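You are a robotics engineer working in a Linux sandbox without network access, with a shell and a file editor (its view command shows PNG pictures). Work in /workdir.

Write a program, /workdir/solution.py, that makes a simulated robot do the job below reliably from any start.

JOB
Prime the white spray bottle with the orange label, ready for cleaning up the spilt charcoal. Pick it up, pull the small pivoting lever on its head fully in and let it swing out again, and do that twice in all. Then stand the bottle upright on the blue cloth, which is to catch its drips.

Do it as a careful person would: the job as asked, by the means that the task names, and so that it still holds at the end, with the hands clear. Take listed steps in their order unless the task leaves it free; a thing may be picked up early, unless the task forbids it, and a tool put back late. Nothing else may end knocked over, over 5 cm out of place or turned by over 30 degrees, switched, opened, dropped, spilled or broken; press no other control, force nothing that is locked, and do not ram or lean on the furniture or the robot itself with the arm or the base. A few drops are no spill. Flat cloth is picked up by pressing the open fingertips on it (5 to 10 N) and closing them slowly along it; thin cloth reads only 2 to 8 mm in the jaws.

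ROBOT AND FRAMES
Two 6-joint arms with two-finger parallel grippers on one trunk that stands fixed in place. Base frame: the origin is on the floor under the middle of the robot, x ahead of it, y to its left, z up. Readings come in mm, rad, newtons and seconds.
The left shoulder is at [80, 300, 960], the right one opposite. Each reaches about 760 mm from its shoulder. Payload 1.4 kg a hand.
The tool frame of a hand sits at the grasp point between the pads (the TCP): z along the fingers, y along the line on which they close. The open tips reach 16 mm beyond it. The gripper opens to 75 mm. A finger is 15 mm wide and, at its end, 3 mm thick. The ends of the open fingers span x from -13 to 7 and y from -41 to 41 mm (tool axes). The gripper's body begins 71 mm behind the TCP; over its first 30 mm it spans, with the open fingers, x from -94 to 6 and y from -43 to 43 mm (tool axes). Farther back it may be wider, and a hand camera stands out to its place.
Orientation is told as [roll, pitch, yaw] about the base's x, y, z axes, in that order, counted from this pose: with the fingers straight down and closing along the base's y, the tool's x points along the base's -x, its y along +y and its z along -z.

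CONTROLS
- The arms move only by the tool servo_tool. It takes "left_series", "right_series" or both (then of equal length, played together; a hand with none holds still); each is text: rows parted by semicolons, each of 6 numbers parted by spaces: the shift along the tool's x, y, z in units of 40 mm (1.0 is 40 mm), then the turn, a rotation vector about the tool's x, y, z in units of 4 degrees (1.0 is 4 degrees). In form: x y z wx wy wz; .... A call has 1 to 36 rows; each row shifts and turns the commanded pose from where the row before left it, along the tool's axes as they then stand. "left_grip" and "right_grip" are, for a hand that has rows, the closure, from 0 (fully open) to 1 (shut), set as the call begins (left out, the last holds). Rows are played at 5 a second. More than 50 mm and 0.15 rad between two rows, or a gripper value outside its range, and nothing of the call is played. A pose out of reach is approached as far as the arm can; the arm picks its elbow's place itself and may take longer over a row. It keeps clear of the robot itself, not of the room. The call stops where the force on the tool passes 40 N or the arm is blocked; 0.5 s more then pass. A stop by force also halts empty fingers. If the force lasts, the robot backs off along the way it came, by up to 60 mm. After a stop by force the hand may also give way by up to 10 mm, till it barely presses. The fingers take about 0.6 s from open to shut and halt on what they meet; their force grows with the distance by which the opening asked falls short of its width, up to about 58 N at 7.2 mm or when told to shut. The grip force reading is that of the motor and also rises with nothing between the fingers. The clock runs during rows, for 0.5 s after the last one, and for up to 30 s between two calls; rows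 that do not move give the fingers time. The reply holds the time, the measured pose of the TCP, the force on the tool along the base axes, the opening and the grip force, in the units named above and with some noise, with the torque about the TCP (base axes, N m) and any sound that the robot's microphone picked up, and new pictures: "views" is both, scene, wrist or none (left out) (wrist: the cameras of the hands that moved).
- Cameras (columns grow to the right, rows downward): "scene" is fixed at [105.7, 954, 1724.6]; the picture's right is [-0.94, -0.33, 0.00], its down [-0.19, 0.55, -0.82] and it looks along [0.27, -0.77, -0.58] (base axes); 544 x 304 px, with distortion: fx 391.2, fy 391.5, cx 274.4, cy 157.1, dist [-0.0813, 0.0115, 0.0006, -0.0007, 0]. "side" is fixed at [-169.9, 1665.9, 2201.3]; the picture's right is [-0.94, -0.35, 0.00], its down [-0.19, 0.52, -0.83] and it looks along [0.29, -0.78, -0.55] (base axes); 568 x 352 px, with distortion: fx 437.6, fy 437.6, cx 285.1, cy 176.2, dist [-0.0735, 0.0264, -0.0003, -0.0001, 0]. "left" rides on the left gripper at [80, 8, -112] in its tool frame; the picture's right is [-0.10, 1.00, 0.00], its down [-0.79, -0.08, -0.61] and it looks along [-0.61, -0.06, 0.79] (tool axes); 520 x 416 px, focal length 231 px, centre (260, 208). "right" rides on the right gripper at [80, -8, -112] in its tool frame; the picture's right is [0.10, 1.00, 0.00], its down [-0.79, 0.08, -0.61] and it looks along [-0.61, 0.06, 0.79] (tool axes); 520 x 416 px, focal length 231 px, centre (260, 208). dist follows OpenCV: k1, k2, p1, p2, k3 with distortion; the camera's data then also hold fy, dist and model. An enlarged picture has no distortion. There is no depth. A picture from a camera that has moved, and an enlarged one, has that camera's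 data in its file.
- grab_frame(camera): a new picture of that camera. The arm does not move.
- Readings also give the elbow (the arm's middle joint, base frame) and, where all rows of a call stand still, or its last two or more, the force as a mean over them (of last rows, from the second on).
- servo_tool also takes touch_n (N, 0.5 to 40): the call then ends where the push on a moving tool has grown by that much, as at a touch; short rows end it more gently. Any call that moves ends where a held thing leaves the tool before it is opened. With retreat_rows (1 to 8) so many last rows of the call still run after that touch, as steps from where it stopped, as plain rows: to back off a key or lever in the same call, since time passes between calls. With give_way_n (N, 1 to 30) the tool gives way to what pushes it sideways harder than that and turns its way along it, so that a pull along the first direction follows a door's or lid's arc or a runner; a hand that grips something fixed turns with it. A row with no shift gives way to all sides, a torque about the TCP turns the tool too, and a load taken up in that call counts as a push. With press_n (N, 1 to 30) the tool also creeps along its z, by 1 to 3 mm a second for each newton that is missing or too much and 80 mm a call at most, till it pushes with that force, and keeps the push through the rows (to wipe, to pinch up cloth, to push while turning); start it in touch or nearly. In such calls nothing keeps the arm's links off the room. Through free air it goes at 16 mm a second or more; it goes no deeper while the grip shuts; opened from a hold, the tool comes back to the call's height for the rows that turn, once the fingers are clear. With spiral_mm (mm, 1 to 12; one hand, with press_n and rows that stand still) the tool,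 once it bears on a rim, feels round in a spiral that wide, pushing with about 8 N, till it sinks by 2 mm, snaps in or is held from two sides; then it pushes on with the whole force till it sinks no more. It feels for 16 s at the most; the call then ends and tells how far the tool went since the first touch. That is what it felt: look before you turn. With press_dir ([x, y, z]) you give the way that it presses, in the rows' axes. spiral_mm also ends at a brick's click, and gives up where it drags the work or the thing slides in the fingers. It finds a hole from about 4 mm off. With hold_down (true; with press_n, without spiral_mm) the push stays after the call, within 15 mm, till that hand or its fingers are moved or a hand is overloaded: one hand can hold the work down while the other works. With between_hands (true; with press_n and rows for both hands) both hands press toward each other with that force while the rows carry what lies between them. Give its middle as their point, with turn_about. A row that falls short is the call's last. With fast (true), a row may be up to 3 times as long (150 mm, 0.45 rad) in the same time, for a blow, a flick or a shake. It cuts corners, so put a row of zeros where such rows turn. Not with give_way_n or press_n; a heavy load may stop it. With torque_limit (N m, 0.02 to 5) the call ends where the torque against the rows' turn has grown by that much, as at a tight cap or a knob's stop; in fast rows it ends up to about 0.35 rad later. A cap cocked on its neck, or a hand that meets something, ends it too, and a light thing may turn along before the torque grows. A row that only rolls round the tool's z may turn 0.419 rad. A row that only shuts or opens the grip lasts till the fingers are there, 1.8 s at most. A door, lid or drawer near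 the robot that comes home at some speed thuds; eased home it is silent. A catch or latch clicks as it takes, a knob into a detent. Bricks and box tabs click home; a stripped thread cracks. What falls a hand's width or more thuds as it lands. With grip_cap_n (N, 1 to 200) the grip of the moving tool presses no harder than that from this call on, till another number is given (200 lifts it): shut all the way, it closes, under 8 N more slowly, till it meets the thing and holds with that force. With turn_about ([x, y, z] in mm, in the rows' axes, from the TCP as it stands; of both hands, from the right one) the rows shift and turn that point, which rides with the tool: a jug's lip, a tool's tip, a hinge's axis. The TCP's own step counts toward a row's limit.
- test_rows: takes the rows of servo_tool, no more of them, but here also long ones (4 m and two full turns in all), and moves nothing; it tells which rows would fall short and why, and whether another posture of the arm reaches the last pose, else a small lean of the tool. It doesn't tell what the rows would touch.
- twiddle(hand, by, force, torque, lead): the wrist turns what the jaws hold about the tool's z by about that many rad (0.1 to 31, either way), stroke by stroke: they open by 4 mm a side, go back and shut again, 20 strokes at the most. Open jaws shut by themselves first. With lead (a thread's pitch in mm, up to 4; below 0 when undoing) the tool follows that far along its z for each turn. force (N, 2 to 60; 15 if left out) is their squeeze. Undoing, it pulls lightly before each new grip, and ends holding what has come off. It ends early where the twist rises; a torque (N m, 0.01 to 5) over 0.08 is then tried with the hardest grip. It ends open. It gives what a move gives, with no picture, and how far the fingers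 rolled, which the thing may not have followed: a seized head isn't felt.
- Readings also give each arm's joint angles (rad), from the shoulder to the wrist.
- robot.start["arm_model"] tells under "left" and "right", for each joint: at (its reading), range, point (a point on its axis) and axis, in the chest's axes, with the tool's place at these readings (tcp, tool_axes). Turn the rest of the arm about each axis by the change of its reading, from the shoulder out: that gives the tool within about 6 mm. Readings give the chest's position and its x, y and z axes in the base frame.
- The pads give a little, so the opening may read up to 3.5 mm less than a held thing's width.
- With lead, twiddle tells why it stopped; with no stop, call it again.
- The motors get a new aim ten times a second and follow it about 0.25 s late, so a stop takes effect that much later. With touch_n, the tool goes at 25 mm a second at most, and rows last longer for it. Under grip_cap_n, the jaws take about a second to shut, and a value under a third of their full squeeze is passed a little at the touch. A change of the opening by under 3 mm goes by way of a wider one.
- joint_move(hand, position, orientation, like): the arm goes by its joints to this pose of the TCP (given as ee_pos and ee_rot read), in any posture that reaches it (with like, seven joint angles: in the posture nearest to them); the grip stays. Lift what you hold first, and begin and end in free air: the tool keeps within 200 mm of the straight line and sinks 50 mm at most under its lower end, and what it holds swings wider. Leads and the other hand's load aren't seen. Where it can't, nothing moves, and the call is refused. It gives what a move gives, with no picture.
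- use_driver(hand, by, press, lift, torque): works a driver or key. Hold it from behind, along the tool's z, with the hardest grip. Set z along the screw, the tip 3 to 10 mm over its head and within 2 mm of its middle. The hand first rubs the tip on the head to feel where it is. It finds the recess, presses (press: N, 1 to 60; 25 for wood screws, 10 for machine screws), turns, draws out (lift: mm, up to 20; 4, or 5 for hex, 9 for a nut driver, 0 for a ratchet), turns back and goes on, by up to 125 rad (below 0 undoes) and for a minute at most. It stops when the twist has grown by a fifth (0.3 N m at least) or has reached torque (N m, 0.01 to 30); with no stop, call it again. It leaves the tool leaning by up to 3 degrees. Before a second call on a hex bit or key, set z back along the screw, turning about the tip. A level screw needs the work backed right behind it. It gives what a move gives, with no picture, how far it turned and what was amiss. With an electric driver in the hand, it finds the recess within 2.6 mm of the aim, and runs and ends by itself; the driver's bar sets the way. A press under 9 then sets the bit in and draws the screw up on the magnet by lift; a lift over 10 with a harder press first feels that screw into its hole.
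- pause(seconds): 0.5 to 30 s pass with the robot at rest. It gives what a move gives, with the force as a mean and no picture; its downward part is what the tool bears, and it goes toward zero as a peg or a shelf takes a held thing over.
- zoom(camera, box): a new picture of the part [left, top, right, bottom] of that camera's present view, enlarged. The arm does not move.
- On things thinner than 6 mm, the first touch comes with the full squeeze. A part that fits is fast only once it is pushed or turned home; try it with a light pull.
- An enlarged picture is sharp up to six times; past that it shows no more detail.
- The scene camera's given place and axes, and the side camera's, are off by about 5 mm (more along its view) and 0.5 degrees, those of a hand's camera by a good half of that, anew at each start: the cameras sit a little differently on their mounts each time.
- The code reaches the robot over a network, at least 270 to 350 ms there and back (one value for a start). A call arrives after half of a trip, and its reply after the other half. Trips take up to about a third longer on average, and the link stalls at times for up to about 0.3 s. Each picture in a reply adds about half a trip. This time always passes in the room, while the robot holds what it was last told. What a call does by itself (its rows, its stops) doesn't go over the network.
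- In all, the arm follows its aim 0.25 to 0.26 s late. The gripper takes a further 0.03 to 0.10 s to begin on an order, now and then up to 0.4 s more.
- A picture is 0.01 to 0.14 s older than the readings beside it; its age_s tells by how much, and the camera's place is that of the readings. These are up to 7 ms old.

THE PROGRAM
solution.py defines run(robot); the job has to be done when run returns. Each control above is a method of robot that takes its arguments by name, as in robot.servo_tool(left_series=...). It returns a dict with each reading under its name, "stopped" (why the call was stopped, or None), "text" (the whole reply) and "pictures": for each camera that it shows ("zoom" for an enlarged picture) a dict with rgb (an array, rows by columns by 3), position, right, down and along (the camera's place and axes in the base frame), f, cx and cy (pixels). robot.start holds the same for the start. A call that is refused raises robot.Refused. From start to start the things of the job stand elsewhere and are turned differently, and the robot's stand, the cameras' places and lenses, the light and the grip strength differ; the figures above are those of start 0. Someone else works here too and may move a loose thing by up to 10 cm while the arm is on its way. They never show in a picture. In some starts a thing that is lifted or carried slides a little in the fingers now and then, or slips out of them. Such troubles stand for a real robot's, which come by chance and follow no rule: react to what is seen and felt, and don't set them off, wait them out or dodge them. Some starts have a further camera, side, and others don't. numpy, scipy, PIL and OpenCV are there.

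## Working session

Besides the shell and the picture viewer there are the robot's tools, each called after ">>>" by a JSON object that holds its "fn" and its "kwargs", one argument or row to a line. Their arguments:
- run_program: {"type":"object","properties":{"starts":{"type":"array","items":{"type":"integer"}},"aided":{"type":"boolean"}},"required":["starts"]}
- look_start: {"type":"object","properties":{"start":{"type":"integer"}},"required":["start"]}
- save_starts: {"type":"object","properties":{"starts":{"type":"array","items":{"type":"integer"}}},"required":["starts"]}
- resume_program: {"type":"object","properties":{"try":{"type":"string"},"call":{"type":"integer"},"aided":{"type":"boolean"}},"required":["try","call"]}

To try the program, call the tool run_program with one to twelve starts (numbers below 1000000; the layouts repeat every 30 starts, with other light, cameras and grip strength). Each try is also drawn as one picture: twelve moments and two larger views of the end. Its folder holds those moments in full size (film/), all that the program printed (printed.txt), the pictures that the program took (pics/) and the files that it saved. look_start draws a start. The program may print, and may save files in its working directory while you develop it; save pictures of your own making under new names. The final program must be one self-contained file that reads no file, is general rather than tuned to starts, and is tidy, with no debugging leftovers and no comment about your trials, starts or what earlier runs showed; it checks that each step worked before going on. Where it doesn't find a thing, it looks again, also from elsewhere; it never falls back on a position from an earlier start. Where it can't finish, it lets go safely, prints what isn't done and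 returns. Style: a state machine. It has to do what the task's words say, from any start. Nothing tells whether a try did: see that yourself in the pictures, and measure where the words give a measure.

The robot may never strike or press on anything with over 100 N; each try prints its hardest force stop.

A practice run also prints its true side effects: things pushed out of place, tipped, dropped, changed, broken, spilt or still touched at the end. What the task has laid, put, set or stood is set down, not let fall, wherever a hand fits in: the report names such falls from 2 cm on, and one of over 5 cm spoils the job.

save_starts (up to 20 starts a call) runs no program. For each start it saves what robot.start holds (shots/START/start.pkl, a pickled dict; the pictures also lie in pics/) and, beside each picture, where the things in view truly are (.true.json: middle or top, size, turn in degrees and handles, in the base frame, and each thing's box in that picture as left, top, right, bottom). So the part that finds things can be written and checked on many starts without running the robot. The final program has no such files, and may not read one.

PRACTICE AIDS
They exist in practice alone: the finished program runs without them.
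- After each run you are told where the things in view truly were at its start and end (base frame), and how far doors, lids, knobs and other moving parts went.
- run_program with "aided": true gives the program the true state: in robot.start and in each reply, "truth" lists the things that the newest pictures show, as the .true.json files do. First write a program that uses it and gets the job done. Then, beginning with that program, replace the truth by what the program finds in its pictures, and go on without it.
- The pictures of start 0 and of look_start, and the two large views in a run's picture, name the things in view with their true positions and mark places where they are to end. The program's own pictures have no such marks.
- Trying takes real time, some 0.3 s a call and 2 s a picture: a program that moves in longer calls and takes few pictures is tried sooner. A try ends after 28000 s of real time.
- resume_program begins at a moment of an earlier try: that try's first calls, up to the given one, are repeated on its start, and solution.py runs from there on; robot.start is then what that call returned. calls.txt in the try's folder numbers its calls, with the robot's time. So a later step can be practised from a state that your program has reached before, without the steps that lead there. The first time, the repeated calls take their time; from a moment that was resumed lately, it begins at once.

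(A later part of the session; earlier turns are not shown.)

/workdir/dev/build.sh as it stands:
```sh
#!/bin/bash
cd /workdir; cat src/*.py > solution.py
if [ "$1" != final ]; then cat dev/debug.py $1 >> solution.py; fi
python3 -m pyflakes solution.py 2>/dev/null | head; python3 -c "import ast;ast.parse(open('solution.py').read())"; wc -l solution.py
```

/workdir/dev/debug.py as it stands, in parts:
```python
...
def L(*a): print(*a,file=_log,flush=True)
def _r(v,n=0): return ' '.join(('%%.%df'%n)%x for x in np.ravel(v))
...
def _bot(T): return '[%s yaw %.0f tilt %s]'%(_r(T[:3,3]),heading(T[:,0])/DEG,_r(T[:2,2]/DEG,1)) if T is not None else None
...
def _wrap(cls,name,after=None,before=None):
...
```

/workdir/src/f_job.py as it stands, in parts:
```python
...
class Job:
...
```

```bash
cd /workdir && cat > dev/x_blind.py <<'EOF'

_afar=Job.look_from_afar; _cnt=[0]
def _a(j):
    _cnt[0]+=1
    if _cnt[0]==1:
        j.bottle=j.cloth=None; return False
    return _afar(j)
Job.look_from_afar=_a
_wrap(Job,'look_with_hands',after=lambda j,o:L('  hands',o,_bot(j.bottle),None if j.cloth is None else (_r(j.cloth.middle),j.cloth.near_edge)))
EOF
dev/build.sh dev/x_blind.py
```

```text
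1228 solution.py
```

>>> {"fn": "run_program", "kwargs": {
  "starts": [91],
  "aided": true
}}

```text
start 91: the program ran to its end; ended at 93 s after 52 calls; force stops 0; side effects: none; picture: runs/028_start91/film.png
truly, at the start (base frame, mm): spray bottle middle [674.0, -135.0, 1045.0], turned -140.0 degrees; spray bottle trigger middle [702.0, -112.0, 1135.0], turned to -0.0 degrees (shut 0.0, open 20.0); face cloth middle [522.0, 178.0, 913.0], its own corners [[391.0, 299.0, 913.0], [399.0, 56.0, 914.0], [645.0, 63.0, 913.0], [637.0, 305.0, 914.0]], 100% lying open; pill box's Monday lid middle [372.0, 546.0, 784.0], turned to -0.0 degrees (shut 0.0, open 125.0); pill box's Tuesday lid middle [398.0, 545.0, 784.0], turned to -0.0 degrees (shut 0.0, open 125.0); pill box's Wednesday lid middle [424.0, 543.0, 784.0], turned to -0.0 degrees (shut 0.0, open 125.0); pill box's Thursday lid middle [450.0, 541.0, 784.0], turned to -0.0 degrees (shut 0.0, open 125.0); pill box's Friday lid middle [476.0, 539.0, 784.0], turned to -0.0 degrees (shut 0.0, open 125.0); pill box middle [450.0, 542.0, 771.0], turned -4.0 degrees; pill box's Saturday lid middle [502.0, 537.0, 784.0], turned to -0.0 degrees (shut 0.0, open 125.0); pill box's Sunday lid middle [528.0, 536.0, 784.0], turned to -0.0 degrees (shut 0.0, open 125.0); top sink unit drawer middle [576.0, 102.0, 779.0], slid to 0.0 (shut 0.0, open 475.0)
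truly, at the end (base frame, mm): spray bottle middle [508.0, 169.0, 1048.0], turned -128.0 degrees; spray bottle trigger middle [531.0, 198.0, 1139.0], turned to -0.0 degrees (shut 0.0, open 20.0); face cloth middle [522.0, 179.0, 913.0], its own corners [[391.0, 299.0, 913.0], [399.0, 57.0, 914.0], [645.0, 63.0, 913.0], [637.0, 305.0, 914.0]], 100% lying open; pill box's Monday lid middle [372.0, 546.0, 784.0], turned to -0.0 degrees (shut 0.0, open 125.0); pill box's Tuesday lid middle [398.0, 545.0, 784.0], turned to -0.0 degrees (shut 0.0, open 125.0); pill box's Wednesday lid middle [424.0, 543.0, 784.0], turned to -0.0 degrees (shut 0.0, open 125.0); pill box's Thursday lid middle [450.0, 541.0, 784.0], turned to -0.0 degrees (shut 0.0, open 125.0); pill box's Friday lid middle [476.0, 539.0, 784.0], turned to -0.0 degrees (shut 0.0, open 125.0); pill box middle [450.0, 542.0, 771.0], turned -4.0 degrees
truly, parts that move: spray bottle trigger turns from 0 (shut) to 20 (open) degrees: -0 at the start, -0 to 20 on the way, -0 at the end; pill box's Monday lid turns from 0 (shut) to 125 (open) degrees: -0 at the start, -0 to -0 on the way, -0 at the end; pill box's Tuesday lid turns from 0 (shut) to 125 (open) degrees: -0 at the start, -0 to -0 on the way, -0 at the end; pill box's Wednesday lid turns from 0 (shut) to 125 (open) degrees: -0 at the start, -0 to -0 on the way, -0 at the end; pill box's Thursday lid turns from 0 (shut) to 125 (open) degrees: -0 at the start, -0 to -0 on the way, -0 at the end; pill box's Friday lid turns from 0 (shut) to 125 (open) degrees: -0 at the start, -0 to -0 on the way, -0 at the end; pill box's Saturday lid turns from 0 (shut) to 125 (open) degrees: -0 at the start, -0 to -0 on the way, -0 at the end; pill box's Sunday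 lid turns from 0 (shut) to 125 (open) degrees: -0 at the start, -0 to -0 on the way, -0 at the end
Done: the bottle is primed and stands on the cloth.
```

```bash
cd /workdir && python3 dev/summ2.py 028; sed -n 1,32p runs/028_start91/log.txt | cut -c1-200; ls runs/028_start91/pics | head -24 | grep png; python3 - <<'EOF'
import cv2,glob,numpy as np
f=sorted(glob.glob('/workdir/runs/028_start91/pics/*t.png'))[2:6]
print(f)
cv2.imwrite('/workdir/dev/v.png',np.vstack([np.hstack([cv2.imread(x) for x in f[:2]]),np.hstack([cv2.imread(x) for x in f[2:4]])]))
EOF
```

```text
028_start91 re su pi li pu de su
     sup [0.73 0.75] turn 8 lead 13.0 F 13 trig ['20.0@51', '20.0@51'] grips 24.0(7 -1 251) 52.0(16 2 205) 52.3(16 2 205)
offsets ['-1.9 0.1 4.9', '-2.1 -0.1 3.5']
READY bottle None cloth None
  #0 search 1 0.96 [671 -139 909 yaw 40 tilt -0.4 0.3]
  #0 search 1 0.93 [670 -133 912 yaw 40 tilt -0.4 -0.3]
  #1 2s l 2 rows  [291 333 1032 yaw 15 dip 88.5 roll 0.4] open 75.1 75.0 F 4 -1 2 0.1  
    TRUE [674.0, -135.0, 1045.0] -140.0 -0.0
  #2 6s l 12 rows  [318 311 1150 yaw 0 dip 10.1 roll 0.1] open 75.1 75.0 F 1 2 2 0.1  
  #3 7s r 2 rows  [215 -494 1035 yaw -121 dip 89.2 roll -0.7] open 75.1 75.0 F -3 3 -4 0.1  
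  #4 11s r 14 rows  [319 -312 1151 yaw -0 dip 10.5 roll -0.1] open 75.1 75.0 F 0 -4 0 0.0  
SURVEY bottle [671 -139 909 yaw 40 tilt -0.4 0.3] cloth None
  #5 13s r 7 rows  [310 -289 1128 yaw -14 dip 44.7 roll 0.0] open 75.1 75.0 F -2 -2 -4 0.1  
  #6 search 3 0.40 [673 -380 939 yaw 3 tilt -3.2 57.2]
  #7 17s r 7 rows  [310 -289 1130 yaw 20 dip 44.9 roll 0.0] open 75.1 75.0 F -2 2 -3 0.1  
  #8 search 3 0.96 [688 -154 905 yaw 36 tilt -0.3 -0.4]
  hands True [688 -154 905 yaw 36 tilt -0.3 -0.4] ('539 160', 416.623291015625)
PICK bottle [688 -154 905 yaw 36 tilt -0.3 -0.4] cloth 539 160
  #9 21s r 11 rows  [544 -256 1175 yaw 36 dip 5.4 roll -0.2] open 75.1 75.0 F 0 -0 2 0.1  
  #10 sight 0.98 moved -6 19 7 / 2.8
     tcp in bottle [-180 -8 269 yaw -2 dip 6.8 roll -2.0] bottle [681 -128 912 yaw 38 tilt -0.1 -2.3]
  #11 24s r 5 rows  [589 -208 1173 yaw 38 dip 4.5 roll 1.5] open 75.1 75.0 F -6 -1 -4 0.1  
  #12 sight 0.95 moved -4 3 -0 / 0.7
     tcp in bottle [-113 -3 265 yaw 0 dip 6.2 roll -0.8] bottle [676 -123 912 yaw 38 tilt 0.0 -2.8]
  #13 26s r 4 rows  [628 -173 1168 yaw 38 dip 4.2 roll 2.1] open 75.1 75.0 F -7 -1 -3 0.0  
  #14 sight 0.95 moved 0 3 1 / 0.8
     tcp in bottle [-63 -1 258 yaw -0 dip 6.2 roll -0.4] bottle [677 -119 913 yaw 38 tilt 0.0 -3.2]
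  #15 28s r 3 rows  [653 -151 1168 yaw 39 dip 3.7 roll 2.5] open 75.1 75.0 F -10 -1 -4 0.1  
  #16 sight 0.90 moved -2 1 0 / 0.7
     tcp in bottle [-30 -1 256 yaw -1 dip 5.2 roll 0.1] bottle [674 -120 913 yaw 39 tilt 0.4 -2.8]
  #17 30s r 3 rows  [680 -129 1164 yaw 39 dip 4.4 roll 2.4] open 75.1 75.0 F -9 -1 -4 0.1  
  #18 sight 0.92 moved -2 0 -0 / 1.5
     tcp in bottle [7 -1 251 yaw 0 dip 6.7 roll -0.3] bottle [674 -117 913 yaw 39 tilt -0.1 -3.5]
  #19 33s r 4 rows 1.0 [680 -128 1163 yaw 39 dip 4.7 roll 2.6] open 75.1 24.0 F -4 0 0 60.5  
000_left.png
000_right.png
000_scene.png
000_side.png
008_right.png
011_right.png
013_right.png
016_right.png
018_right.png
020_right.png
023_right.png
027_right.png
['/workdir/runs/028_start91/pics/008_right.png', '/workdir/runs/028_start91/pics/011_right.png', '/workdir/runs/028_start91/pics/013_right.png', '/workdir/runs/028_start91/pics/016_right.png']
```

View /workdir/dev/v.png

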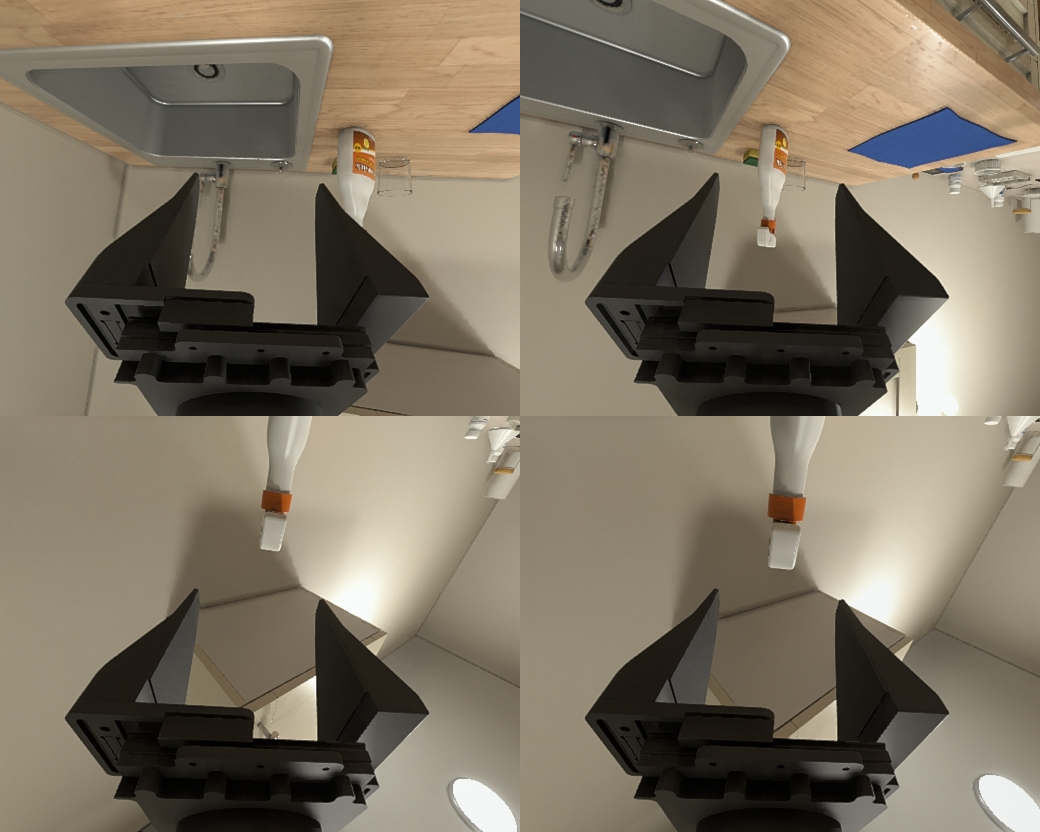

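```bash
cd /workdir && dev/build.sh
```

```text
1219 solution.py
```

>>> {"fn": "run_program", "kwargs": {
  "starts": [122,124,126,128,132,139,140,142,143,147],
  "aided": true
}}

```text
start 122: the program ran to its end; ended at 163 s after 93 calls; force stops 0; side effects: none; picture: runs/029_start122/film.png
truly, at the start (base frame, mm): spray bottle middle [550.0, -242.0, 1045.0], turned -167.0 degrees; spray bottle trigger middle [586.0, -234.0, 1135.0], turned to -0.0 degrees (shut 0.0, open 20.0); face cloth middle [672.0, 128.0, 913.0], its own corners [[541.0, 249.0, 913.0], [549.0, 6.0, 914.0], [795.0, 13.0, 913.0], [787.0, 255.0, 914.0]], 100% lying open; pill box's Monday lid middle [522.0, 496.0, 784.0], turned to -0.0 degrees (shut 0.0, open 125.0); pill box's Tuesday lid middle [548.0, 495.0, 784.0], turned to -0.0 degrees (shut 0.0, open 125.0); pill box's Wednesday lid middle [574.0, 493.0, 784.0], turned to -0.0 degrees (shut 0.0, open 125.0); pill box's Thursday lid middle [600.0, 491.0, 784.0], turned to -0.0 degrees (shut 0.0, open 125.0); pill box middle [600.0, 492.0, 771.0], turned -4.0 degrees; pill box's Friday lid middle [626.0, 489.0, 784.0], turned to -0.0 degrees (shut 0.0, open 125.0); pill box's Saturday lid middle [652.0, 487.0, 784.0], turned to -0.0 degrees (shut 0.0, open 125.0); pill box's Sunday lid middle [678.0, 486.0, 784.0], turned to -0.0 degrees (shut 0.0, open 125.0); kitchen scale tare button middle [550.0, 631.0, 779.0], slid to -0.0 (shut 0.0, open 2.0); top sink unit drawer middle [726.0, 52.0, 779.0], slid to 0.0 (shut 0.0, open 475.0)
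truly, at the end (base frame, mm): spray bottle middle [667.0, 120.0, 1048.0], turned -168.0 degrees; spray bottle trigger middle [702.0, 129.0, 1139.0], turned to -0.0 degrees (shut 0.0, open 20.0); face cloth middle [672.0, 128.0, 913.0], its own corners [[541.0, 249.0, 913.0], [549.0, 6.0, 914.0], [795.0, 13.0, 913.0], [787.0, 255.0, 914.0]], 100% lying open
truly, parts that move: spray bottle trigger turns from 0 (shut) to 20 (open) degrees: -0 at the start, -0 to 20 on the way, -0 at the end; pill box's Monday lid turns from 0 (shut) to 125 (open) degrees: -0 at the start, -0 to -0 on the way, -0 at the end; pill box's Tuesday lid turns from 0 (shut) to 125 (open) degrees: -0 at the start, -0 to -0 on the way, -0 at the end; pill box's Wednesday lid turns from 0 (shut) to 125 (open) degrees: -0 at the start, -0 to -0 on the way, -0 at the end; pill box's Thursday lid turns from 0 (shut) to 125 (open) degrees: -0 at the start, -0 to -0 on the way, -0 at the end; pill box's Friday lid turns from 0 (shut) to 125 (open) degrees: -0 at the start, -0 to -0 on the way, -0 at the end; pill box's Saturday lid turns from 0 (shut) to 125 (open) degrees: -0 at the start, -0 to -0 on the way, -0 at the end; pill box's Sunday lid turns from 0 (shut) to 125 (open) degrees: -0 at the start, -0 to -0 on the way, -0 at the end
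LIFT: stopped in row 14 (right hand): the held thing left the tool; the commanded pose is now the measured one
Done: the bottle is primed and stands on the cloth.

start 124: the program ran to its end; ended at 125 s after 73 calls; force stops 0; side effects: none; picture: runs/029_start124/film.png
truly, at the start (base frame, mm): spray bottle middle [644.0, -200.0, 1045.0], turned 175.0 degrees; spray bottle trigger middle [681.0, -203.0, 1135.0], turned to -0.0 degrees (shut 0.0, open 20.0); face cloth middle [622.0, 178.0, 913.0], its own corners [[491.0, 299.0, 913.0], [499.0, 56.0, 914.0], [745.0, 63.0, 913.0], [737.0, 305.0, 914.0]], 100% lying open; pill box's Monday lid middle [472.0, 546.0, 784.0], turned to -0.0 degrees (shut 0.0, open 125.0); pill box's Tuesday lid middle [498.0, 545.0, 784.0], turned to -0.0 degrees (shut 0.0, open 125.0); pill box middle [550.0, 542.0, 771.0], turned -4.0 degrees; top sink unit drawer middle [676.0, 102.0, 779.0], slid to 0.0 (shut 0.0, open 475.0); kitchen scale tare button middle [500.0, 681.0, 779.0], slid to -0.0 (shut 0.0, open 2.0)
truly, at the end (base frame, mm): spray bottle middle [611.0, 170.0, 1048.0], turned -169.0 degrees; spray bottle trigger middle [646.0, 177.0, 1139.0], turned to -0.0 degrees (shut 0.0, open 20.0); face cloth middle [622.0, 178.0, 913.0], its own corners [[491.0, 299.0, 913.0], [499.0, 56.0, 914.0], [745.0, 62.0, 913.0], [737.0, 305.0, 914.0]], 100% lying open
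truly, parts that move: spray bottle trigger turns from 0 (shut) to 20 (open) degrees: -0 at the start, -0 to 20 on the way, -0 at the end; pill box's Monday lid turns from 0 (shut) to 125 (open) degrees: -0 at the start, -0 to -0 on the way, -0 at the end; pill box's Tuesday lid turns from 0 (shut) to 125 (open) degrees: -0 at the start, -0 to -0 on the way, -0 at the end; top sink unit drawer slides from 0 (shut) to 475 (open) mm: 0 at the start, 0 to 0 on the way, 0 at the end; kitchen scale tare button slides from 0 (shut) to 2 (open) mm: -0 at the start, -0 to -0 on the way, -0 at the end; tap spout turns from 0 (shut) to 60 (open) degrees: 0 at the start, 0 to 0 on the way, 0 at the end
Done: the bottle is primed and stands on the cloth.

start 126: the program ran to its end; ended at 83 s after 46 calls; force stops 0; side effects: none; picture: runs/029_start126/film.png
truly, at the start (base frame, mm): spray bottle middle [411.0, -227.0, 1045.0], turned 156.0 degrees; spray bottle trigger middle [445.0, -242.0, 1135.0], turned to -0.0 degrees (shut 0.0, open 20.0); face cloth middle [522.0, 128.0, 913.0], its own corners [[391.0, 249.0, 913.0], [399.0, 6.0, 914.0], [645.0, 13.0, 913.0], [637.0, 255.0, 914.0]], 100% lying open; pill box's Monday lid middle [372.0, 496.0, 784.0], turned to -0.0 degrees (shut 0.0, open 125.0); pill box's Tuesday lid middle [398.0, 495.0, 784.0], turned to -0.0 degrees (shut 0.0, open 125.0); pill box's Wednesday lid middle [424.0, 493.0, 784.0], turned to -0.0 degrees (shut 0.0, open 125.0); pill box's Thursday lid middle [450.0, 491.0, 784.0], turned to -0.0 degrees (shut 0.0, open 125.0); pill box's Friday lid middle [476.0, 489.0, 784.0], turned to -0.0 degrees (shut 0.0, open 125.0); pill box middle [450.0, 492.0, 771.0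], turned -4.0 degrees; pill box's Saturday lid middle [502.0, 487.0, 784.0], turned to -0.0 degrees (shut 0.0, open 125.0); pill box's Sunday lid middle [528.0, 486.0, 784.0], turned to -0.0 degrees (shut 0.0, open 125.0); kitchen scale tare button middle [400.0, 631.0, 779.0], slid to -0.0 (shut 0.0, open 2.0); top sink unit drawer middle [576.0, 52.0, 779.0], slid to 0.0 (shut 0.0, open 475.0)
truly, at the end (base frame, mm): spray bottle middle [524.0, 113.0, 1048.0], turned 122.0 degrees; spray bottle trigger middle [544.0, 82.0, 1139.0], turned to -0.0 degrees (shut 0.0, open 20.0); face cloth middle [522.0, 128.0, 913.0], its own corners [[391.0, 249.0, 913.0], [399.0, 6.0, 914.0], [645.0, 12.0, 913.0], [637.0, 255.0, 914.0]], 100% lying open; pill box's Monday lid middle [372.0, 496.0, 784.0], turned to -0.0 degrees (shut 0.0, open 125.0); pill box's Tuesday lid middle [398.0, 495.0, 784.0], turned to -0.0 degrees (shut 0.0, open 125.0); pill box's Wednesday lid middle [424.0, 493.0, 784.0], turned to -0.0 degrees (shut 0.0, open 125.0); pill box's Thursday lid middle [450.0, 491.0, 784.0], turned to -0.0 degrees (shut 0.0, open 125.0); pill box's Friday lid middle [476.0, 489.0, 784.0], turned to -0.0 degrees (shut 0.0, open 125.0); pill box middle [450.0, 492.0, 771.0], turned -4.0 degrees; pill box's Saturday lid middle [502.0, 487.0, 784.0], turned to -0.0 degrees (shut 0.0, open 125.0)
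truly, parts that move: spray bottle trigger turns from 0 (shut) to 20 (open) degrees: -0 at the start, -0 to 20 on the way, -0 at the end; pill box's Monday lid turns from 0 (shut) to 125 (open) degrees: -0 at the start, -0 to -0 on the way, -0 at the end; pill box's Tuesday lid turns from 0 (shut) to 125 (open) degrees: -0 at the start, -0 to -0 on the way, -0 at the end; pill box's Wednesday lid turns from 0 (shut) to 125 (open) degrees: -0 at the start, -0 to -0 on the way, -0 at the end; pill box's Thursday lid turns from 0 (shut) to 125 (open) degrees: -0 at the start, -0 to -0 on the way, -0 at the end; pill box's Friday lid turns from 0 (shut) to 125 (open) degrees: -0 at the start, -0 to -0 on the way, -0 at the end; pill box's Saturday lid turns from 0 (shut) to 125 (open) degrees: -0 at the start, -0 to -0 on the way, -0 at the end; pill box's Sunday lid turns from 0 (shut) to 125 (open) degrees: -0 at the start, -0 to -0 on the way, -0 at the end
Done: the bottle is primed and stands on the cloth.

start 128: the program ran to its end; ended at 142 s after 85 calls; force stops 0; side effects: none; picture: runs/029_start128/film.png
truly, at the start (base frame, mm): spray bottle middle [442.0, -65.0, 1045.0], turned 25.0 degrees; spray bottle trigger middle [408.0, -80.0, 1135.0], turned to -0.0 degrees (shut 0.0, open 20.0); face cloth middle [572.0, 178.0, 913.0], its own corners [[441.0, 299.0, 913.0], [449.0, 56.0, 914.0], [695.0, 63.0, 913.0], [687.0, 305.0, 914.0]], 100% lying open; pill box's Monday lid middle [422.0, 546.0, 784.0], turned to -0.0 degrees (shut 0.0, open 125.0); pill box's Tuesday lid middle [448.0, 545.0, 784.0], turned to -0.0 degrees (shut 0.0, open 125.0); pill box's Wednesday lid middle [474.0, 543.0, 784.0], turned to -0.0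 degrees (shut 0.0, open 125.0); pill box's Thursday lid middle [500.0, 541.0, 784.0], turned to -0.0 degrees (shut 0.0, open 125.0); pill box middle [500.0, 542.0, 771.0], turned -4.0 degrees; pill box's Friday lid middle [526.0, 539.0, 784.0], turned to -0.0 degrees (shut 0.0, open 125.0); pill box's Saturday lid middle [552.0, 537.0, 784.0], turned to -0.0 degrees (shut 0.0, open 125.0); pill box's Sunday lid middle [578.0, 536.0, 784.0], turned to -0.0 degrees (shut 0.0, open 125.0); top sink unit drawer middle [626.0, 102.0, 779.0], slid to 0.0 (shut 0.0, open 475.0)
truly, at the end (base frame, mm): spray bottle middle [534.0, 147.0, 1048.0], turned 49.0 degrees; spray bottle trigger middle [510.0, 119.0, 1139.0], turned to -0.0 degrees (shut 0.0, open 20.0); face cloth middle [572.0, 179.0, 913.0], its own corners [[441.0, 299.0, 913.0], [449.0, 57.0, 914.0], [695.0, 63.0, 913.0], [687.0, 305.0, 914.0]], 100% lying open; pill box's Monday lid middle [422.0, 546.0, 784.0], turned to -0.0 degrees (shut 0.0, open 125.0); pill box's Tuesday lid middle [448.0, 545.0, 784.0], turned to -0.0 degrees (shut 0.0, open 125.0)
truly, parts that move: spray bottle trigger turns from 0 (shut) to 20 (open) degrees: -0 at the start, -0 to 20 on the way, -0 at the end; pill box's Monday lid turns from 0 (shut) to 125 (open) degrees: -0 at the start, -0 to -0 on the way, -0 at the end; pill box's Tuesday lid turns from 0 (shut) to 125 (open) degrees: -0 at the start, -0 to -0 on the way, -0 at the end; pill box's Wednesday lid turns from 0 (shut) to 125 (open) degrees: -0 at the start, -0 to -0 on the way, -0 at the end; pill box's Thursday lid turns from 0 (shut) to 125 (open) degrees: -0 at the start, -0 to -0 on the way, -0 at the end; pill box's Friday lid turns from 0 (shut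) to 125 (open) degrees: -0 at the start, -0 to -0 on the way, -0 at the end; pill box's Saturday lid turns from 0 (shut) to 125 (open) degrees: -0 at the start, -0 to -0 on the way, -0 at the end; pill box's Sunday lid turns from 0 (shut) to 125 (open) degrees: -0 at the start, -0 to -0 on the way, -0 at the end
LIFT: stopped in row 14 (right hand): the held thing left the tool; the commanded pose is now the measured one
LIFT: stopped in row 16 (right hand): the held thing left the tool; the commanded pose is now the measured one
Done: the bottle is primed and stands on the cloth.

start 132: the program ran to its end; ended at 83 s after 47 calls; force stops 0; side effects: none; picture: runs/029_start132/film.png
truly, at the start (base frame, mm): spray bottle middle [531.0, -176.0, 1045.0], turned 142.0 degrees; spray bottle trigger middle [560.0, -198.0, 1135.0], turned to -0.0 degrees (shut 0.0, open 20.0); face cloth middle [572.0, 178.0, 913.0], its own corners [[441.0, 299.0, 913.0], [449.0, 56.0, 914.0], [695.0, 63.0, 913.0], [687.0, 305.0, 914.0]], 100% lying open; pill box's Monday lid middle [422.0, 546.0, 784.0], turned to -0.0 degrees (shut 0.0, open 125.0); pill box's Tuesday lid middle [448.0, 545.0, 784.0], turned to -0.0 degrees (shut 0.0, open 125.0); pill box's Wednesday lid middle [474.0, 543.0, 784.0], turned to -0.0 degrees (shut 0.0, open 125.0); pill box's Thursday lid middle [500.0, 541.0, 784.0], turned to -0.0 degrees (shut 0.0, open 125.0); pill box middle [500.0, 542.0, 771.0], turned -4.0 degrees; pill box's Friday lid middle [526.0, 539.0, 784.0], turned to -0.0 degrees (shut 0.0, open 125.0); pill box's Saturday lid middle [552.0, 537.0, 784.0], turned to -0.0 degrees (shut 0.0, open 125.0); pill box's Sunday lid middle [578.0, 536.0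, 784.0], turned to -0.0 degrees (shut 0.0, open 125.0); top sink unit drawer middle [626.0, 102.0, 779.0], slid to 0.0 (shut 0.0, open 475.0)
truly, at the end (base frame, mm): spray bottle middle [558.0, 186.0, 1048.0], turned 119.0 degrees; spray bottle trigger middle [574.0, 152.0, 1139.0], turned to -0.0 degrees (shut 0.0, open 20.0); face cloth middle [572.0, 178.0, 913.0], its own corners [[441.0, 299.0, 913.0], [449.0, 56.0, 914.0], [695.0, 63.0, 913.0], [687.0, 305.0, 914.0]], 100% lying open
truly, parts that move: spray bottle trigger turns from 0 (shut) to 20 (open) degrees: -0 at the start, -0 to 20 on the way, -0 at the end; pill box's Monday lid turns from 0 (shut) to 125 (open) degrees: -0 at the start, -0 to -0 on the way, -0 at the end; pill box's Tuesday lid turns from 0 (shut) to 125 (open) degrees: -0 at the start, -0 to -0 on the way, -0 at the end; pill box's Wednesday lid turns from 0 (shut) to 125 (open) degrees: -0 at the start, -0 to -0 on the way, -0 at the end; pill box's Thursday lid turns from 0 (shut) to 125 (open) degrees: -0 at the start, -0 to -0 on the way, -0 at the end; pill box's Friday lid turns from 0 (shut) to 125 (open) degrees: -0 at the start, -0 to -0 on the way, -0 at the end; pill box's Saturday lid turns from 0 (shut) to 125 (open) degrees: -0 at the start, -0 to -0 on the way, -0 at the end; pill box's Sunday lid turns from 0 (shut) to 125 (open) degrees: -0 at the start, -0 to -0 on the way, -0 at the end
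Done: the bottle is primed and stands on the cloth.

start 139: the program ran to its end; ended at 224 s after 137 calls; force stops 0; side effects: none; picture: runs/029_start139/film.png
truly, at the start (base frame, mm): spray bottle middle [580.0, -153.0, 1045.0], turned -32.0 degrees; spray bottle trigger middle [549.0, -134.0, 1135.0], turned to -0.0 degrees (shut 0.0, open 20.0); face cloth middle [572.0, 178.0, 913.0], its own corners [[441.0, 299.0, 913.0], [449.0, 56.0, 914.0], [695.0, 63.0, 913.0], [687.0, 305.0, 914.0]], 100% lying open; pill box's Monday lid middle [422.0, 546.0, 784.0], turned to -0.0 degrees (shut 0.0, open 125.0); pill box's Tuesday lid middle [448.0, 545.0, 784.0], turned to -0.0 degrees (shut 0.0, open 125.0); pill box's Wednesday lid middle [474.0, 543.0, 784.0], turned to -0.0 degrees (shut 0.0, open 125.0); pill box's Thursday lid middle [500.0, 541.0, 784.0], turned to -0.0 degrees (shut 0.0, open 125.0); pill box middle [500.0, 542.0, 771.0], turned -4.0 degrees; pill box's Friday lid middle [526.0, 539.0, 784.0], turned to -0.0 degrees (shut 0.0, open 125.0); pill box's Saturday lid middle [552.0, 537.0, 784.0], turned to -0.0 degrees (shut 0.0, open 125.0); pill box's Sunday lid middle [578.0, 536.0, 784.0], turned to -0.0 degrees (shut 0.0, open 125.0); top sink unit drawer middle [626.0, 102.0, 779.0], slid to 0.0 (shut 0.0, open 475.0)
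truly, at the end (base frame, mm): spray bottle middle [563.0, 171.0, 1048.0], turned 18.0 degrees; spray bottle trigger middle [528.0, 159.0, 1139.0], turned to -0.0 degrees (shut 0.0, open 20.0); face cloth middle [572.0, 178.0, 913.0], its own corners [[441.0, 299.0, 913.0], [449.0, 56.0, 914.0], [695.0, 62.0, 913.0], [687.0, 305.0, 914.0]], 100% lying open
truly, parts that move: spray bottle trigger turns from 0 (shut) to 20 (open) degrees: -0 at the start, -0 to 20 on the way, -0 at the end; pill box's Monday lid turns from 0 (shut) to 125 (open) degrees: -0 at the start, -0 to -0 on the way, -0 at the end; pill box's Tuesday lid turns from 0 (shut) to 125 (open) degrees: -0 at the start, -0 to -0 on the way, -0 at the end; pill box's Wednesday lid turns from 0 (shut) to 125 (open) degrees: -0 at the start, -0 to -0 on the way, -0 at the end; pill box's Thursday lid turns from 0 (shut) to 125 (open) degrees: -0 at the start, -0 to -0 on the way, -0 at the end; pill box's Friday lid turns from 0 (shut) to 125 (open) degrees: -0 at the start, -0 to -0 on the way, -0 at the end; pill box's Saturday lid turns from 0 (shut) to 125 (open) degrees: -0 at the start, -0 to -0 on the way, -0 at the end; pill box's Sunday lid turns from 0 (shut) to 125 (open) degrees: -0 at the start, -0 to -0 on the way, -0 at the end
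LIFT: stopped in row 14 (right hand): the held thing left the tool; the commanded pose is now the measured one
LIFT: stopped in row 14 (left hand): the held thing left the tool; the commanded pose is now the measured one
LIFT: stopped in row 15 (left hand): the held thing left the tool; the commanded pose is now the measured one
Done: the bottle is primed and stands on the cloth.

start 140: the program ran to its end; ended at 141 s after 81 calls; force stops 0; side effects: none; picture: runs/029_start140/film.png
truly, at the start (base frame, mm): spray bottle middle [502.0, -191.0, 1045.0], turned -1.0 degrees; spray bottle trigger middle [466.0, -190.0, 1135.0], turned to -0.0 degrees (shut 0.0, open 20.0); face cloth middle [622.0, 178.0, 913.0], its own corners [[491.0, 299.0, 913.0], [499.0, 56.0, 914.0], [745.0, 63.0, 913.0], [737.0, 305.0, 914.0]], 100% lying open; pill box's Monday lid middle [472.0, 546.0, 784.0], turned to -0.0 degrees (shut 0.0, open 125.0); pill box's Tuesday lid middle [498.0, 545.0, 784.0], turned to -0.0 degrees (shut 0.0, open 125.0); pill box's Wednesday lid middle [524.0, 543.0, 784.0], turned to -0.0 degrees (shut 0.0, open 125.0); pill box's Thursday lid middle [550.0, 541.0, 784.0], turned to -0.0 degrees (shut 0.0, open 125.0); pill box middle [550.0, 542.0, 771.0], turned -4.0 degrees; pill box's Friday lid middle [576.0, 539.0, 784.0], turned to -0.0 degrees (shut 0.0, open 125.0); pill box's Saturday lid middle [602.0, 537.0, 784.0], turned to -0.0 degrees (shut 0.0, open 125.0); pill box's Sunday lid middle [628.0, 536.0, 784.0], turned to -0.0 degrees (shut 0.0, open 125.0); top sink unit drawer middle [676.0, 102.0, 779.0], slid to 0.0 (shut 0.0, open 475.0)
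truly, at the end (base frame, mm): spray bottle middle [626.0, 165.0, 1048.0], turned 19.0 degrees; spray bottle trigger middle [591.0, 153.0, 1139.0], turned to -0.0 degrees (shut 0.0, open 20.0); face cloth middle [622.0, 178.0, 913.0], its own corners [[491.0, 299.0, 913.0], [499.0, 57.0, 914.0], [745.0, 63.0, 913.0], [737.0, 305.0, 914.0]], 100% lying open
truly, parts that move: spray bottle trigger turns from 0 (shut) to 20 (open) degrees: -0 at the start, -0 to 20 on the way, -0 at the end; pill box's Monday lid turns from 0 (shut) to 125 (open) degrees: -0 at the start, -0 to -0 on the way, -0 at the end; pill box's Tuesday lid turns from 0 (shut) to 125 (open) degrees: -0 at the start, -0 to -0 on the way, -0 at the end; pill box's Wednesday lid turns from 0 (shut) to 125 (open) degrees: -0 at the start, -0 to -0 on the way, -0 at the end; pill box's Thursday lid turns from 0 (shut) to 125 (open) degrees: -0 at the start, -0 to -0 on the way, -0 at the end; pill box's Friday lid turns from 0 (shut) to 125 (open) degrees: -0 at the start, -0 to -0 on the way, -0 at the end; pill box's Saturday lid turns from 0 (shut) to 125 (open) degrees: -0 at the start, -0 to -0 on the way, -0 at the end; pill box's Sunday lid turns from 0 (shut) to 125 (open) degrees: -0 at the start, -0 to -0 on the way, -0 at the end
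Done: the bottle is primed and stands on the cloth.

start 142: the program ran to its end; ended at 90 s after 49 calls; force stops 0; side effects: none; picture: runs/029_start142/film.png
truly, at the start (base frame, mm): spray bottle middle [458.0, -144.0, 1045.0], turned -95.0 degrees; spray bottle trigger middle [461.0, -107.0, 1135.0], turned to -0.0 degrees (shut 0.0, open 20.0); face cloth middle [572.0, 178.0, 913.0], its own corners [[441.0, 299.0, 913.0], [449.0, 56.0, 914.0], [695.0, 63.0, 913.0], [687.0, 305.0, 914.0]], 100% lying open; pill box's Monday lid middle [422.0, 546.0, 784.0], turned to -0.0 degrees (shut 0.0, open 125.0); pill box's Tuesday lid middle [448.0, 545.0, 784.0], turned to -0.0 degrees (shut 0.0, open 125.0); pill box's Wednesday lid middle [474.0, 543.0, 784.0], turned to -0.0 degrees (shut 0.0, open 125.0); pill box's Thursday lid middle [500.0, 541.0, 784.0], turned to -0.0 degrees (shut 0.0, open 125.0); pill box middle [500.0, 542.0, 771.0], turned -4.0 degrees; pill box's Friday lid middle [526.0, 539.0, 784.0], turned to -0.0 degrees (shut 0.0, open 125.0); pill box's Saturday lid middle [552.0, 537.0, 784.0], turned to -0.0 degrees (shut 0.0, open 125.0); pill box's Sunday lid middle [578.0, 536.0, 784.0], turned to -0.0 degrees (shut 0.0, open 125.0); top sink unit drawer middle [626.0, 102.0, 779.0], slid to 0.0 (shut 0.0, open 475.0); kitchen scale tare button middle [450.0, 681.0, 779.0], slid to -0.0 (shut 0.0, open 2.0)
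truly, at the end (base frame, mm): spray bottle middle [561.0, 171.0, 1048.0], turned -60.0 degrees; spray bottle trigger middle [543.0, 203.0, 1139.0], turned to -0.0 degrees (shut 0.0, open 20.0); face cloth middle [572.0, 178.0, 913.0], its own corners [[441.0, 299.0, 913.0], [449.0, 56.0, 914.0], [695.0, 62.0, 913.0], [687.0, 305.0, 914.0]], 100% lying open
truly, parts that move: spray bottle trigger turns from 0 (shut) to 20 (open) degrees: -0 at the start, -0 to 20 on the way, -0 at the end; pill box's Monday lid turns from 0 (shut) to 125 (open) degrees: -0 at the start, -0 to -0 on the way, -0 at the end; pill box's Tuesday lid turns from 0 (shut) to 125 (open) degrees: -0 at the start, -0 to -0 on the way, -0 at the end; pill box's Wednesday lid turns from 0 (shut) to 125 (open) degrees: -0 at the start, -0 to -0 on the way, -0 at the end; pill box's Thursday lid turns from 0 (shut) to 125 (open) degrees: -0 at the start, -0 to -0 on the way, -0 at the end; pill box's Friday lid turns from 0 (shut) to 125 (open) degrees: -0 at the start, -0 to -0 on the way, -0 at the end; pill box's Saturday lid turns from 0 (shut) to 125 (open) degrees: -0 at the start, -0 to -0 on the way, -0 at the end; pill box's Sunday lid turns from 0 (shut) to 125 (open) degrees: -0 at the start, -0 to -0 on the way, -0 at the end
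Done: the bottle is primed and stands on the cloth.

start 143: the program ran to its end; ended at 86 s after 47 calls; force stops 0; side effects: none; picture: runs/029_start143/film.png
truly, at the start (base frame, mm): spray bottle middle [454.0, -175.0, 1045.0], turned 88.0 degrees; spray bottle trigger middle [453.0, -212.0, 1135.0], turned to -0.0 degrees (shut 0.0, open 20.0); face cloth middle [572.0, 128.0, 913.0], its own corners [[441.0, 249.0, 913.0], [449.0, 6.0, 914.0], [695.0, 13.0, 913.0], [687.0, 255.0, 914.0]], 100% lying open; pill box's Monday lid middle [422.0, 496.0, 784.0], turned to -0.0 degrees (shut 0.0, open 125.0); pill box's Tuesday lid middle [448.0, 495.0, 784.0], turned to -0.0 degrees (shut 0.0, open 125.0); pill box's Wednesday lid middle [474.0, 493.0, 784.0], turned to -0.0 degrees (shut 0.0, open 125.0); pill box's Thursday lid middle [500.0, 491.0, 784.0], turned to -0.0 degrees (shut 0.0, open 125.0); pill box middle [500.0, 492.0, 771.0], turned -4.0 degrees; pill box's Friday lid middle [526.0, 489.0, 784.0], turned to -0.0 degrees (shut 0.0, open 125.0); pill box's Saturday lid middle [552.0, 487.0, 784.0], turned to -0.0 degrees (shut 0.0, open 125.0); pill box's Sunday lid middle [578.0, 486.0, 784.0], turned to -0.0 degrees (shut 0.0, open 125.0); kitchen scale tare button middle [450.0, 631.0, 779.0], slid to -0.0 (shut 0.0, open 2.0); top sink unit drawer middle [626.0, 52.0, 779.0], slid to 0.0 (shut 0.0, open 475.0)
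truly, at the end (base frame, mm): spray bottle middle [570.0, 118.0, 1048.0], turned 110.0 degrees; spray bottle trigger middle [582.0, 84.0, 1139.0], turned to -0.0 degrees (shut 0.0, open 20.0); face cloth middle [572.0, 128.0, 913.0], its own corners [[441.0, 249.0, 913.0], [449.0, 6.0, 914.0], [695.0, 13.0, 913.0], [687.0, 255.0, 914.0]], 100% lying open; pill box's Monday lid middle [422.0, 496.0, 784.0], turned to -0.0 degrees (shut 0.0, open 125.0); pill box's Tuesday lid middle [448.0, 495.0, 784.0], turned to -0.0 degrees (shut 0.0, open 125.0); pill box's Wednesday lid middle [474.0, 493.0, 784.0], turned to -0.0 degrees (shut 0.0, open 125.0)
truly, parts that move: spray bottle trigger turns from 0 (shut) to 20 (open) degrees: -0 at the start, -0 to 20 on the way, -0 at the end; pill box's Monday lid turns from 0 (shut) to 125 (open) degrees: -0 at the start, -0 to -0 on the way, -0 at the end; pill box's Tuesday lid turns from 0 (shut) to 125 (open) degrees: -0 at the start, -0 to -0 on the way, -0 at the end; pill box's Wednesday lid turns from 0 (shut) to 125 (open) degrees: -0 at the start, -0 to -0 on the way, -0 at the end; pill box's Thursday lid turns from 0 (shut) to 125 (open) degrees: -0 at the start, -0 to -0 on the way, -0 at the end; pill box's Friday lid turns from 0 (shut) to 125 (open) degrees: -0 at the start, -0 to -0 on the way, -0 at the end; pill box's Saturday lid turns from 0 (shut) to 125 (open) degrees: -0 at the start, -0 to -0 on the way, -0 at the end; pill box's Sunday lid turns from 0 (shut) to 125 (open) degrees: -0 at the start, -0 to -0 on the way, -0 at the end
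Done: the bottle is primed and stands on the cloth.

start 147: the program ran to its end; ended at 85 s after 49 calls; force stops 0; side effects: none; picture: runs/029_start147/film.png
truly, at the start (base frame, mm): spray bottle middle [509.0, -214.0, 1045.0], turned 85.0 degrees; spray bottle trigger middle [506.0, -251.0, 1135.0], turned to -0.0 degrees (shut 0.0, open 20.0); face cloth middle [572.0, 78.0, 913.0], its own corners [[441.0, 199.0, 913.0], [449.0, -44.0, 914.0], [695.0, -37.0, 913.0], [687.0, 205.0, 914.0]], 100% lying open; pill box's Monday lid middle [422.0, 446.0, 784.0], turned to -0.0 degrees (shut 0.0, open 125.0); pill box's Tuesday lid middle [448.0, 445.0, 784.0], turned to -0.0 degrees (shut 0.0, open 125.0); pill box middle [500.0, 442.0, 771.0], turned -4.0 degrees; pill box's Friday lid middle [526.0, 439.0, 784.0], turned to -0.0 degrees (shut 0.0, open 125.0); pill box's Saturday lid middle [552.0, 437.0, 784.0], turned to -0.0 degrees (shut 0.0, open 125.0); pill box's Sunday lid middle [578.0, 436.0, 784.0], turned to -0.0 degrees (shut 0.0, open 125.0); kitchen scale tare button middle [450.0, 581.0, 779.0], slid to -0.0 (shut 0.0, open 2.0); kitchen scale middle [540.0, 630.0, 769.0], turned -94.0 degrees; top sink unit drawer middle [626.0, 2.0, 779.0], slid to 0.0 (shut 0.0, open 475.0)
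truly, at the end (base frame, mm): spray bottle middle [558.0, 82.0, 1048.0], turned 61.0 degrees; spray bottle trigger middle [541.0, 50.0, 1139.0], turned to -0.0 degrees (shut 0.0, open 20.0); face cloth middle [572.0, 78.0, 913.0], its own corners [[441.0, 199.0, 913.0], [449.0, -44.0, 914.0], [695.0, -37.0, 913.0], [687.0, 205.0, 914.0]], 100% lying open; pill box's Monday lid middle [422.0, 446.0, 784.0], turned to -0.0 degrees (shut 0.0, open 125.0); pill box's Tuesday lid middle [448.0, 445.0, 784.0], turned to -0.0 degrees (shut 0.0, open 125.0); pill box's Wednesday lid middle [474.0, 443.0, 784.0], turned to -0.0 degrees (shut 0.0, open 125.0); pill box's Thursday lid middle [500.0, 441.0, 784.0], turned to -0.0 degrees (shut 0.0, open 125.0); pill box's Friday lid middle [526.0, 439.0, 784.0], turned to -0.0 degrees (shut 0.0, open 125.0); pill box middle [500.0, 442.0, 771.0], turned -4.0 degrees; pill box's Saturday lid middle [552.0, 437.0, 784.0], turned to -0.0 degrees (shut 0.0, open 125.0)
truly, parts that move: spray bottle trigger turns from 0 (shut) to 20 (open) degrees: -0 at the start, -0 to 20 on the way, -0 at the end; pill box's Monday lid turns from 0 (shut) to 125 (open) degrees: -0 at the start, -0 to -0 on the way, -0 at the end; pill box's Tuesday lid turns from 0 (shut) to 125 (open) degrees: -0 at the start, -0 to -0 on the way, -0 at the end; pill box's Friday lid turns from 0 (shut) to 125 (open) degrees: -0 at the start, -0 to -0 on the way, -0 at the end; pill box's Saturday lid turns from 0 (shut) to 125 (open) degrees: -0 at the start, -0 to -0 on the way, -0 at the end; pill box's Sunday lid turns from 0 (shut) to 125 (open) degrees: -0 at the start, -0 to -0 on the way, -0 at the end; kitchen scale tare button slides from 0 (shut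) to 2 (open) mm: -0 at the start, -0 to -0 on the way, -0 at the end; top sink unit drawer slides from 0 (shut) to 475 (open) mm: 0 at the start, 0 to 0 on the way, 0 at the end
Done: the bottle is primed and stands on the cloth.
```

```bash
cd /workdir; python3 dev/summ2.py 029 | cut -c1-260; grep -B4 -A3 "held thing" runs/029_start139/log.txt | grep -v "sight\|tcp in" | cut -c1-150
```

```text
029_start122 re su pi li <row 14 (right hand): slip> REC su pi li pu de su pi li de su
     sup [0.73 0.78] turn 3 lead 11.7 F 17 trig ['20.0@61', '20.0@61'] grips 23.9(6 -1 253) 23.6(4 -1 252) 51.9(16 2 206) 52.7(16 2 206) 23.7(4 1 254)
029_start124 re su pi li pu de su pi li de su
     sup [0.67 0.72] turn 9 lead 11.6 F 15 trig ['20.0@70', '20.0@69'] grips 24.0(7 1 253) 52.3(18 3 205) 52.4(18 3 205) 24.0(6 -0 251)
029_start126 re su pi li pu de su
     sup [0.76 0.78] turn 2 lead 12.1 F 11 trig ['20.0@59', '20.0@60'] grips 23.9(5 -2 252) 51.0(17 -3 205) 50.7(17 -3 205)
029_start128 re su pi li <row 14 (right hand): slip> REC su pi li <row 16 (right hand): slip> REC su pi li pu de su
     sup [0.65 0.65] turn 2 lead 11.7 F 14 trig ['20.0@57', '20.0@57'] grips 24.1(2 -1 252) 24.1(3 -0 253) 23.8(2 -0 252) 50.6(14 -2 204) 50.4(14 -2 204)
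029_start132 re su pi li pu de su
     sup [0.77 0.78] turn 8 lead 11.4 F 16 trig ['20.0@64', '20.0@63'] grips 24.1(7 -2 249) 52.5(18 -3 205) 52.8(18 -3 205)
029_start139 re su pi li <row 14 (right hand): slip> REC su pi li pu de su pi li <row 14 (left hand): slip> REC su pi li <row 15 (left hand): slip> REC su pi li de su
     sup [0.62 0.63] turn 11 lead 13.2 F 20 trig ['20.0@67', '20.0@67'] grips 23.8(2 -1 252) 23.8(2 -1 254) 49.7(15 -4 203) 49.6(15 -4 203) 23.7(1 -1 252) 23.9(0 -1 250) 24.0(5 -0 251)
029_start140 re su pi li pu de su pi li de su
     sup [0.67 0.67] turn 5 lead 11.5 F 22 trig ['20.0@64', '20.0@64'] grips 23.8(2 -2 251) 51.6(14 -3 206) 51.0(14 -3 206) 24.0(0 -1 249)
029_start142 re su pi li pu de su
     sup [0.51 0.53] turn 8 lead 10.8 F 21 trig ['20.0@55', '20.0@55'] grips 24.1(2 -0 251) 51.7(18 2 206) 50.7(18 2 206)
029_start143 re su pi li pu de su
     sup [0.82 0.84] turn 7 lead 10.9 F 15 trig ['20.0@58', '20.0@58'] grips 24.0(6 2 251) 52.0(15 -3 205) 52.3(15 -3 205)
029_start147 re su pi MOVED[10, 3, 0] li pu de su
     sup [0.73 0.75] turn 3 lead 11.8 F 20 trig ['20.0@59', '20.0@57'] grips 24.2(3 6 251) 51.4(17 -3 204) 50.6(17 -3 204)
  #22 32s r 4 rows 1.0 [572 -156 1174 yaw -27 dip 5.1 roll -0.8] open 74.8 23.8 F -5 -3 1 55.1  
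LIFT bottle [577 -162 922 yaw 148 tilt -0.6 1.1] cloth 566 175
  #23 36s r 34 rows  [567 -161 1273 yaw -27 dip -1.3 roll 8.5] open 74.8 0.0 F -3 -2 -1 42.1 stopped in row 14 (right hand): the held thing left the t
    TRUE [576.0, -156.0, 1045.0] -26.0 -0.0
  SETBACK stopped in row 14 (right hand): the held thing left the tool; the commanded pose is now the measured one
RECOVER bottle [577 -162 922 yaw 148 tilt -0.6 1.1] cloth 566 175
  #24 38s r 4 rows 0.0 [567 -161 1271 yaw -27 dip -1.1 roll 8.2] open 74.8 74.7 F -1 -0 -1 0.0  
  #25 41s r 9 rows  [464 -104 1262 yaw -27 dip -0.3 roll 7.1] open 74.8 74.7 F 4 3 4 0.0  
--
  #86 137s l 4 rows 1.0 [579 -23 1158 yaw 2 dip 7.1 roll -1.4] open 23.7 74.8 F -3 2 -0 55.2  
    TRUE [573.0, -25.0, 1045.0] -1.0 -0.0
LIFT bottle [576 -29 905 yaw -178 tilt 0.9 1.2] cloth 567 177
  #87 141s l 26 rows  [570 -15 1276 yaw 1 dip -2.8 roll -11.0] open 0.1 74.8 F 3 -4 3 42.4 stopped in row 14 (left hand): the held thing left the tool
    TRUE [567.0, -21.0, 1045.0] 0.0 -0.0
  SETBACK stopped in row 14 (left hand): the held thing left the tool; the commanded pose is now the measured one
RECOVER bottle [576 -29 905 yaw -178 tilt 0.9 1.2] cloth 567 177
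  #88 143s l 4 rows 0.0 [570 -15 1276 yaw 1 dip -2.8 roll -11.0] open 75.1 74.8 F -0 2 -2 0.1  
  #89 145s l 9 rows  [452 -20 1268 yaw 1 dip -1.9 roll -9.8] open 75.1 74.8 F 5 -5 5 0.1  
--
  #104 167s l 4 rows 1.0 [574 -18 1155 yaw 2 dip 7.7 roll -1.0] open 23.9 74.8 F -5 4 -0 54.7  
    TRUE [567.0, -20.0, 1045.0] 0.0 -0.0
LIFT bottle [570 -24 905 yaw -178 tilt 0.8 1.2] cloth 566 176
  #105 170s l 26 rows  [566 -9 1275 yaw 2 dip -2.2 roll -11.3] open 0.0 74.8 F -0 -0 -1 42.4 stopped in row 15 (left hand): the held thing left the to
    TRUE [565.0, -19.0, 1045.0] 1.0 -0.0
  SETBACK stopped in row 15 (left hand): the held thing left the tool; the commanded pose is now the measured one
RECOVER bottle [570 -24 905 yaw -178 tilt 0.8 1.2] cloth 566 176
  #106 173s l 4 rows 0.0 [567 -10 1271 yaw 2 dip -2.0 roll -11.2] open 74.6 74.8 F 2 -3 3 0.0  
  #107 175s l 9 rows  [450 -18 1264 yaw 2 dip -1.2 roll -10.2] open 74.6 74.8 F 4 -5 3 0.2  
```

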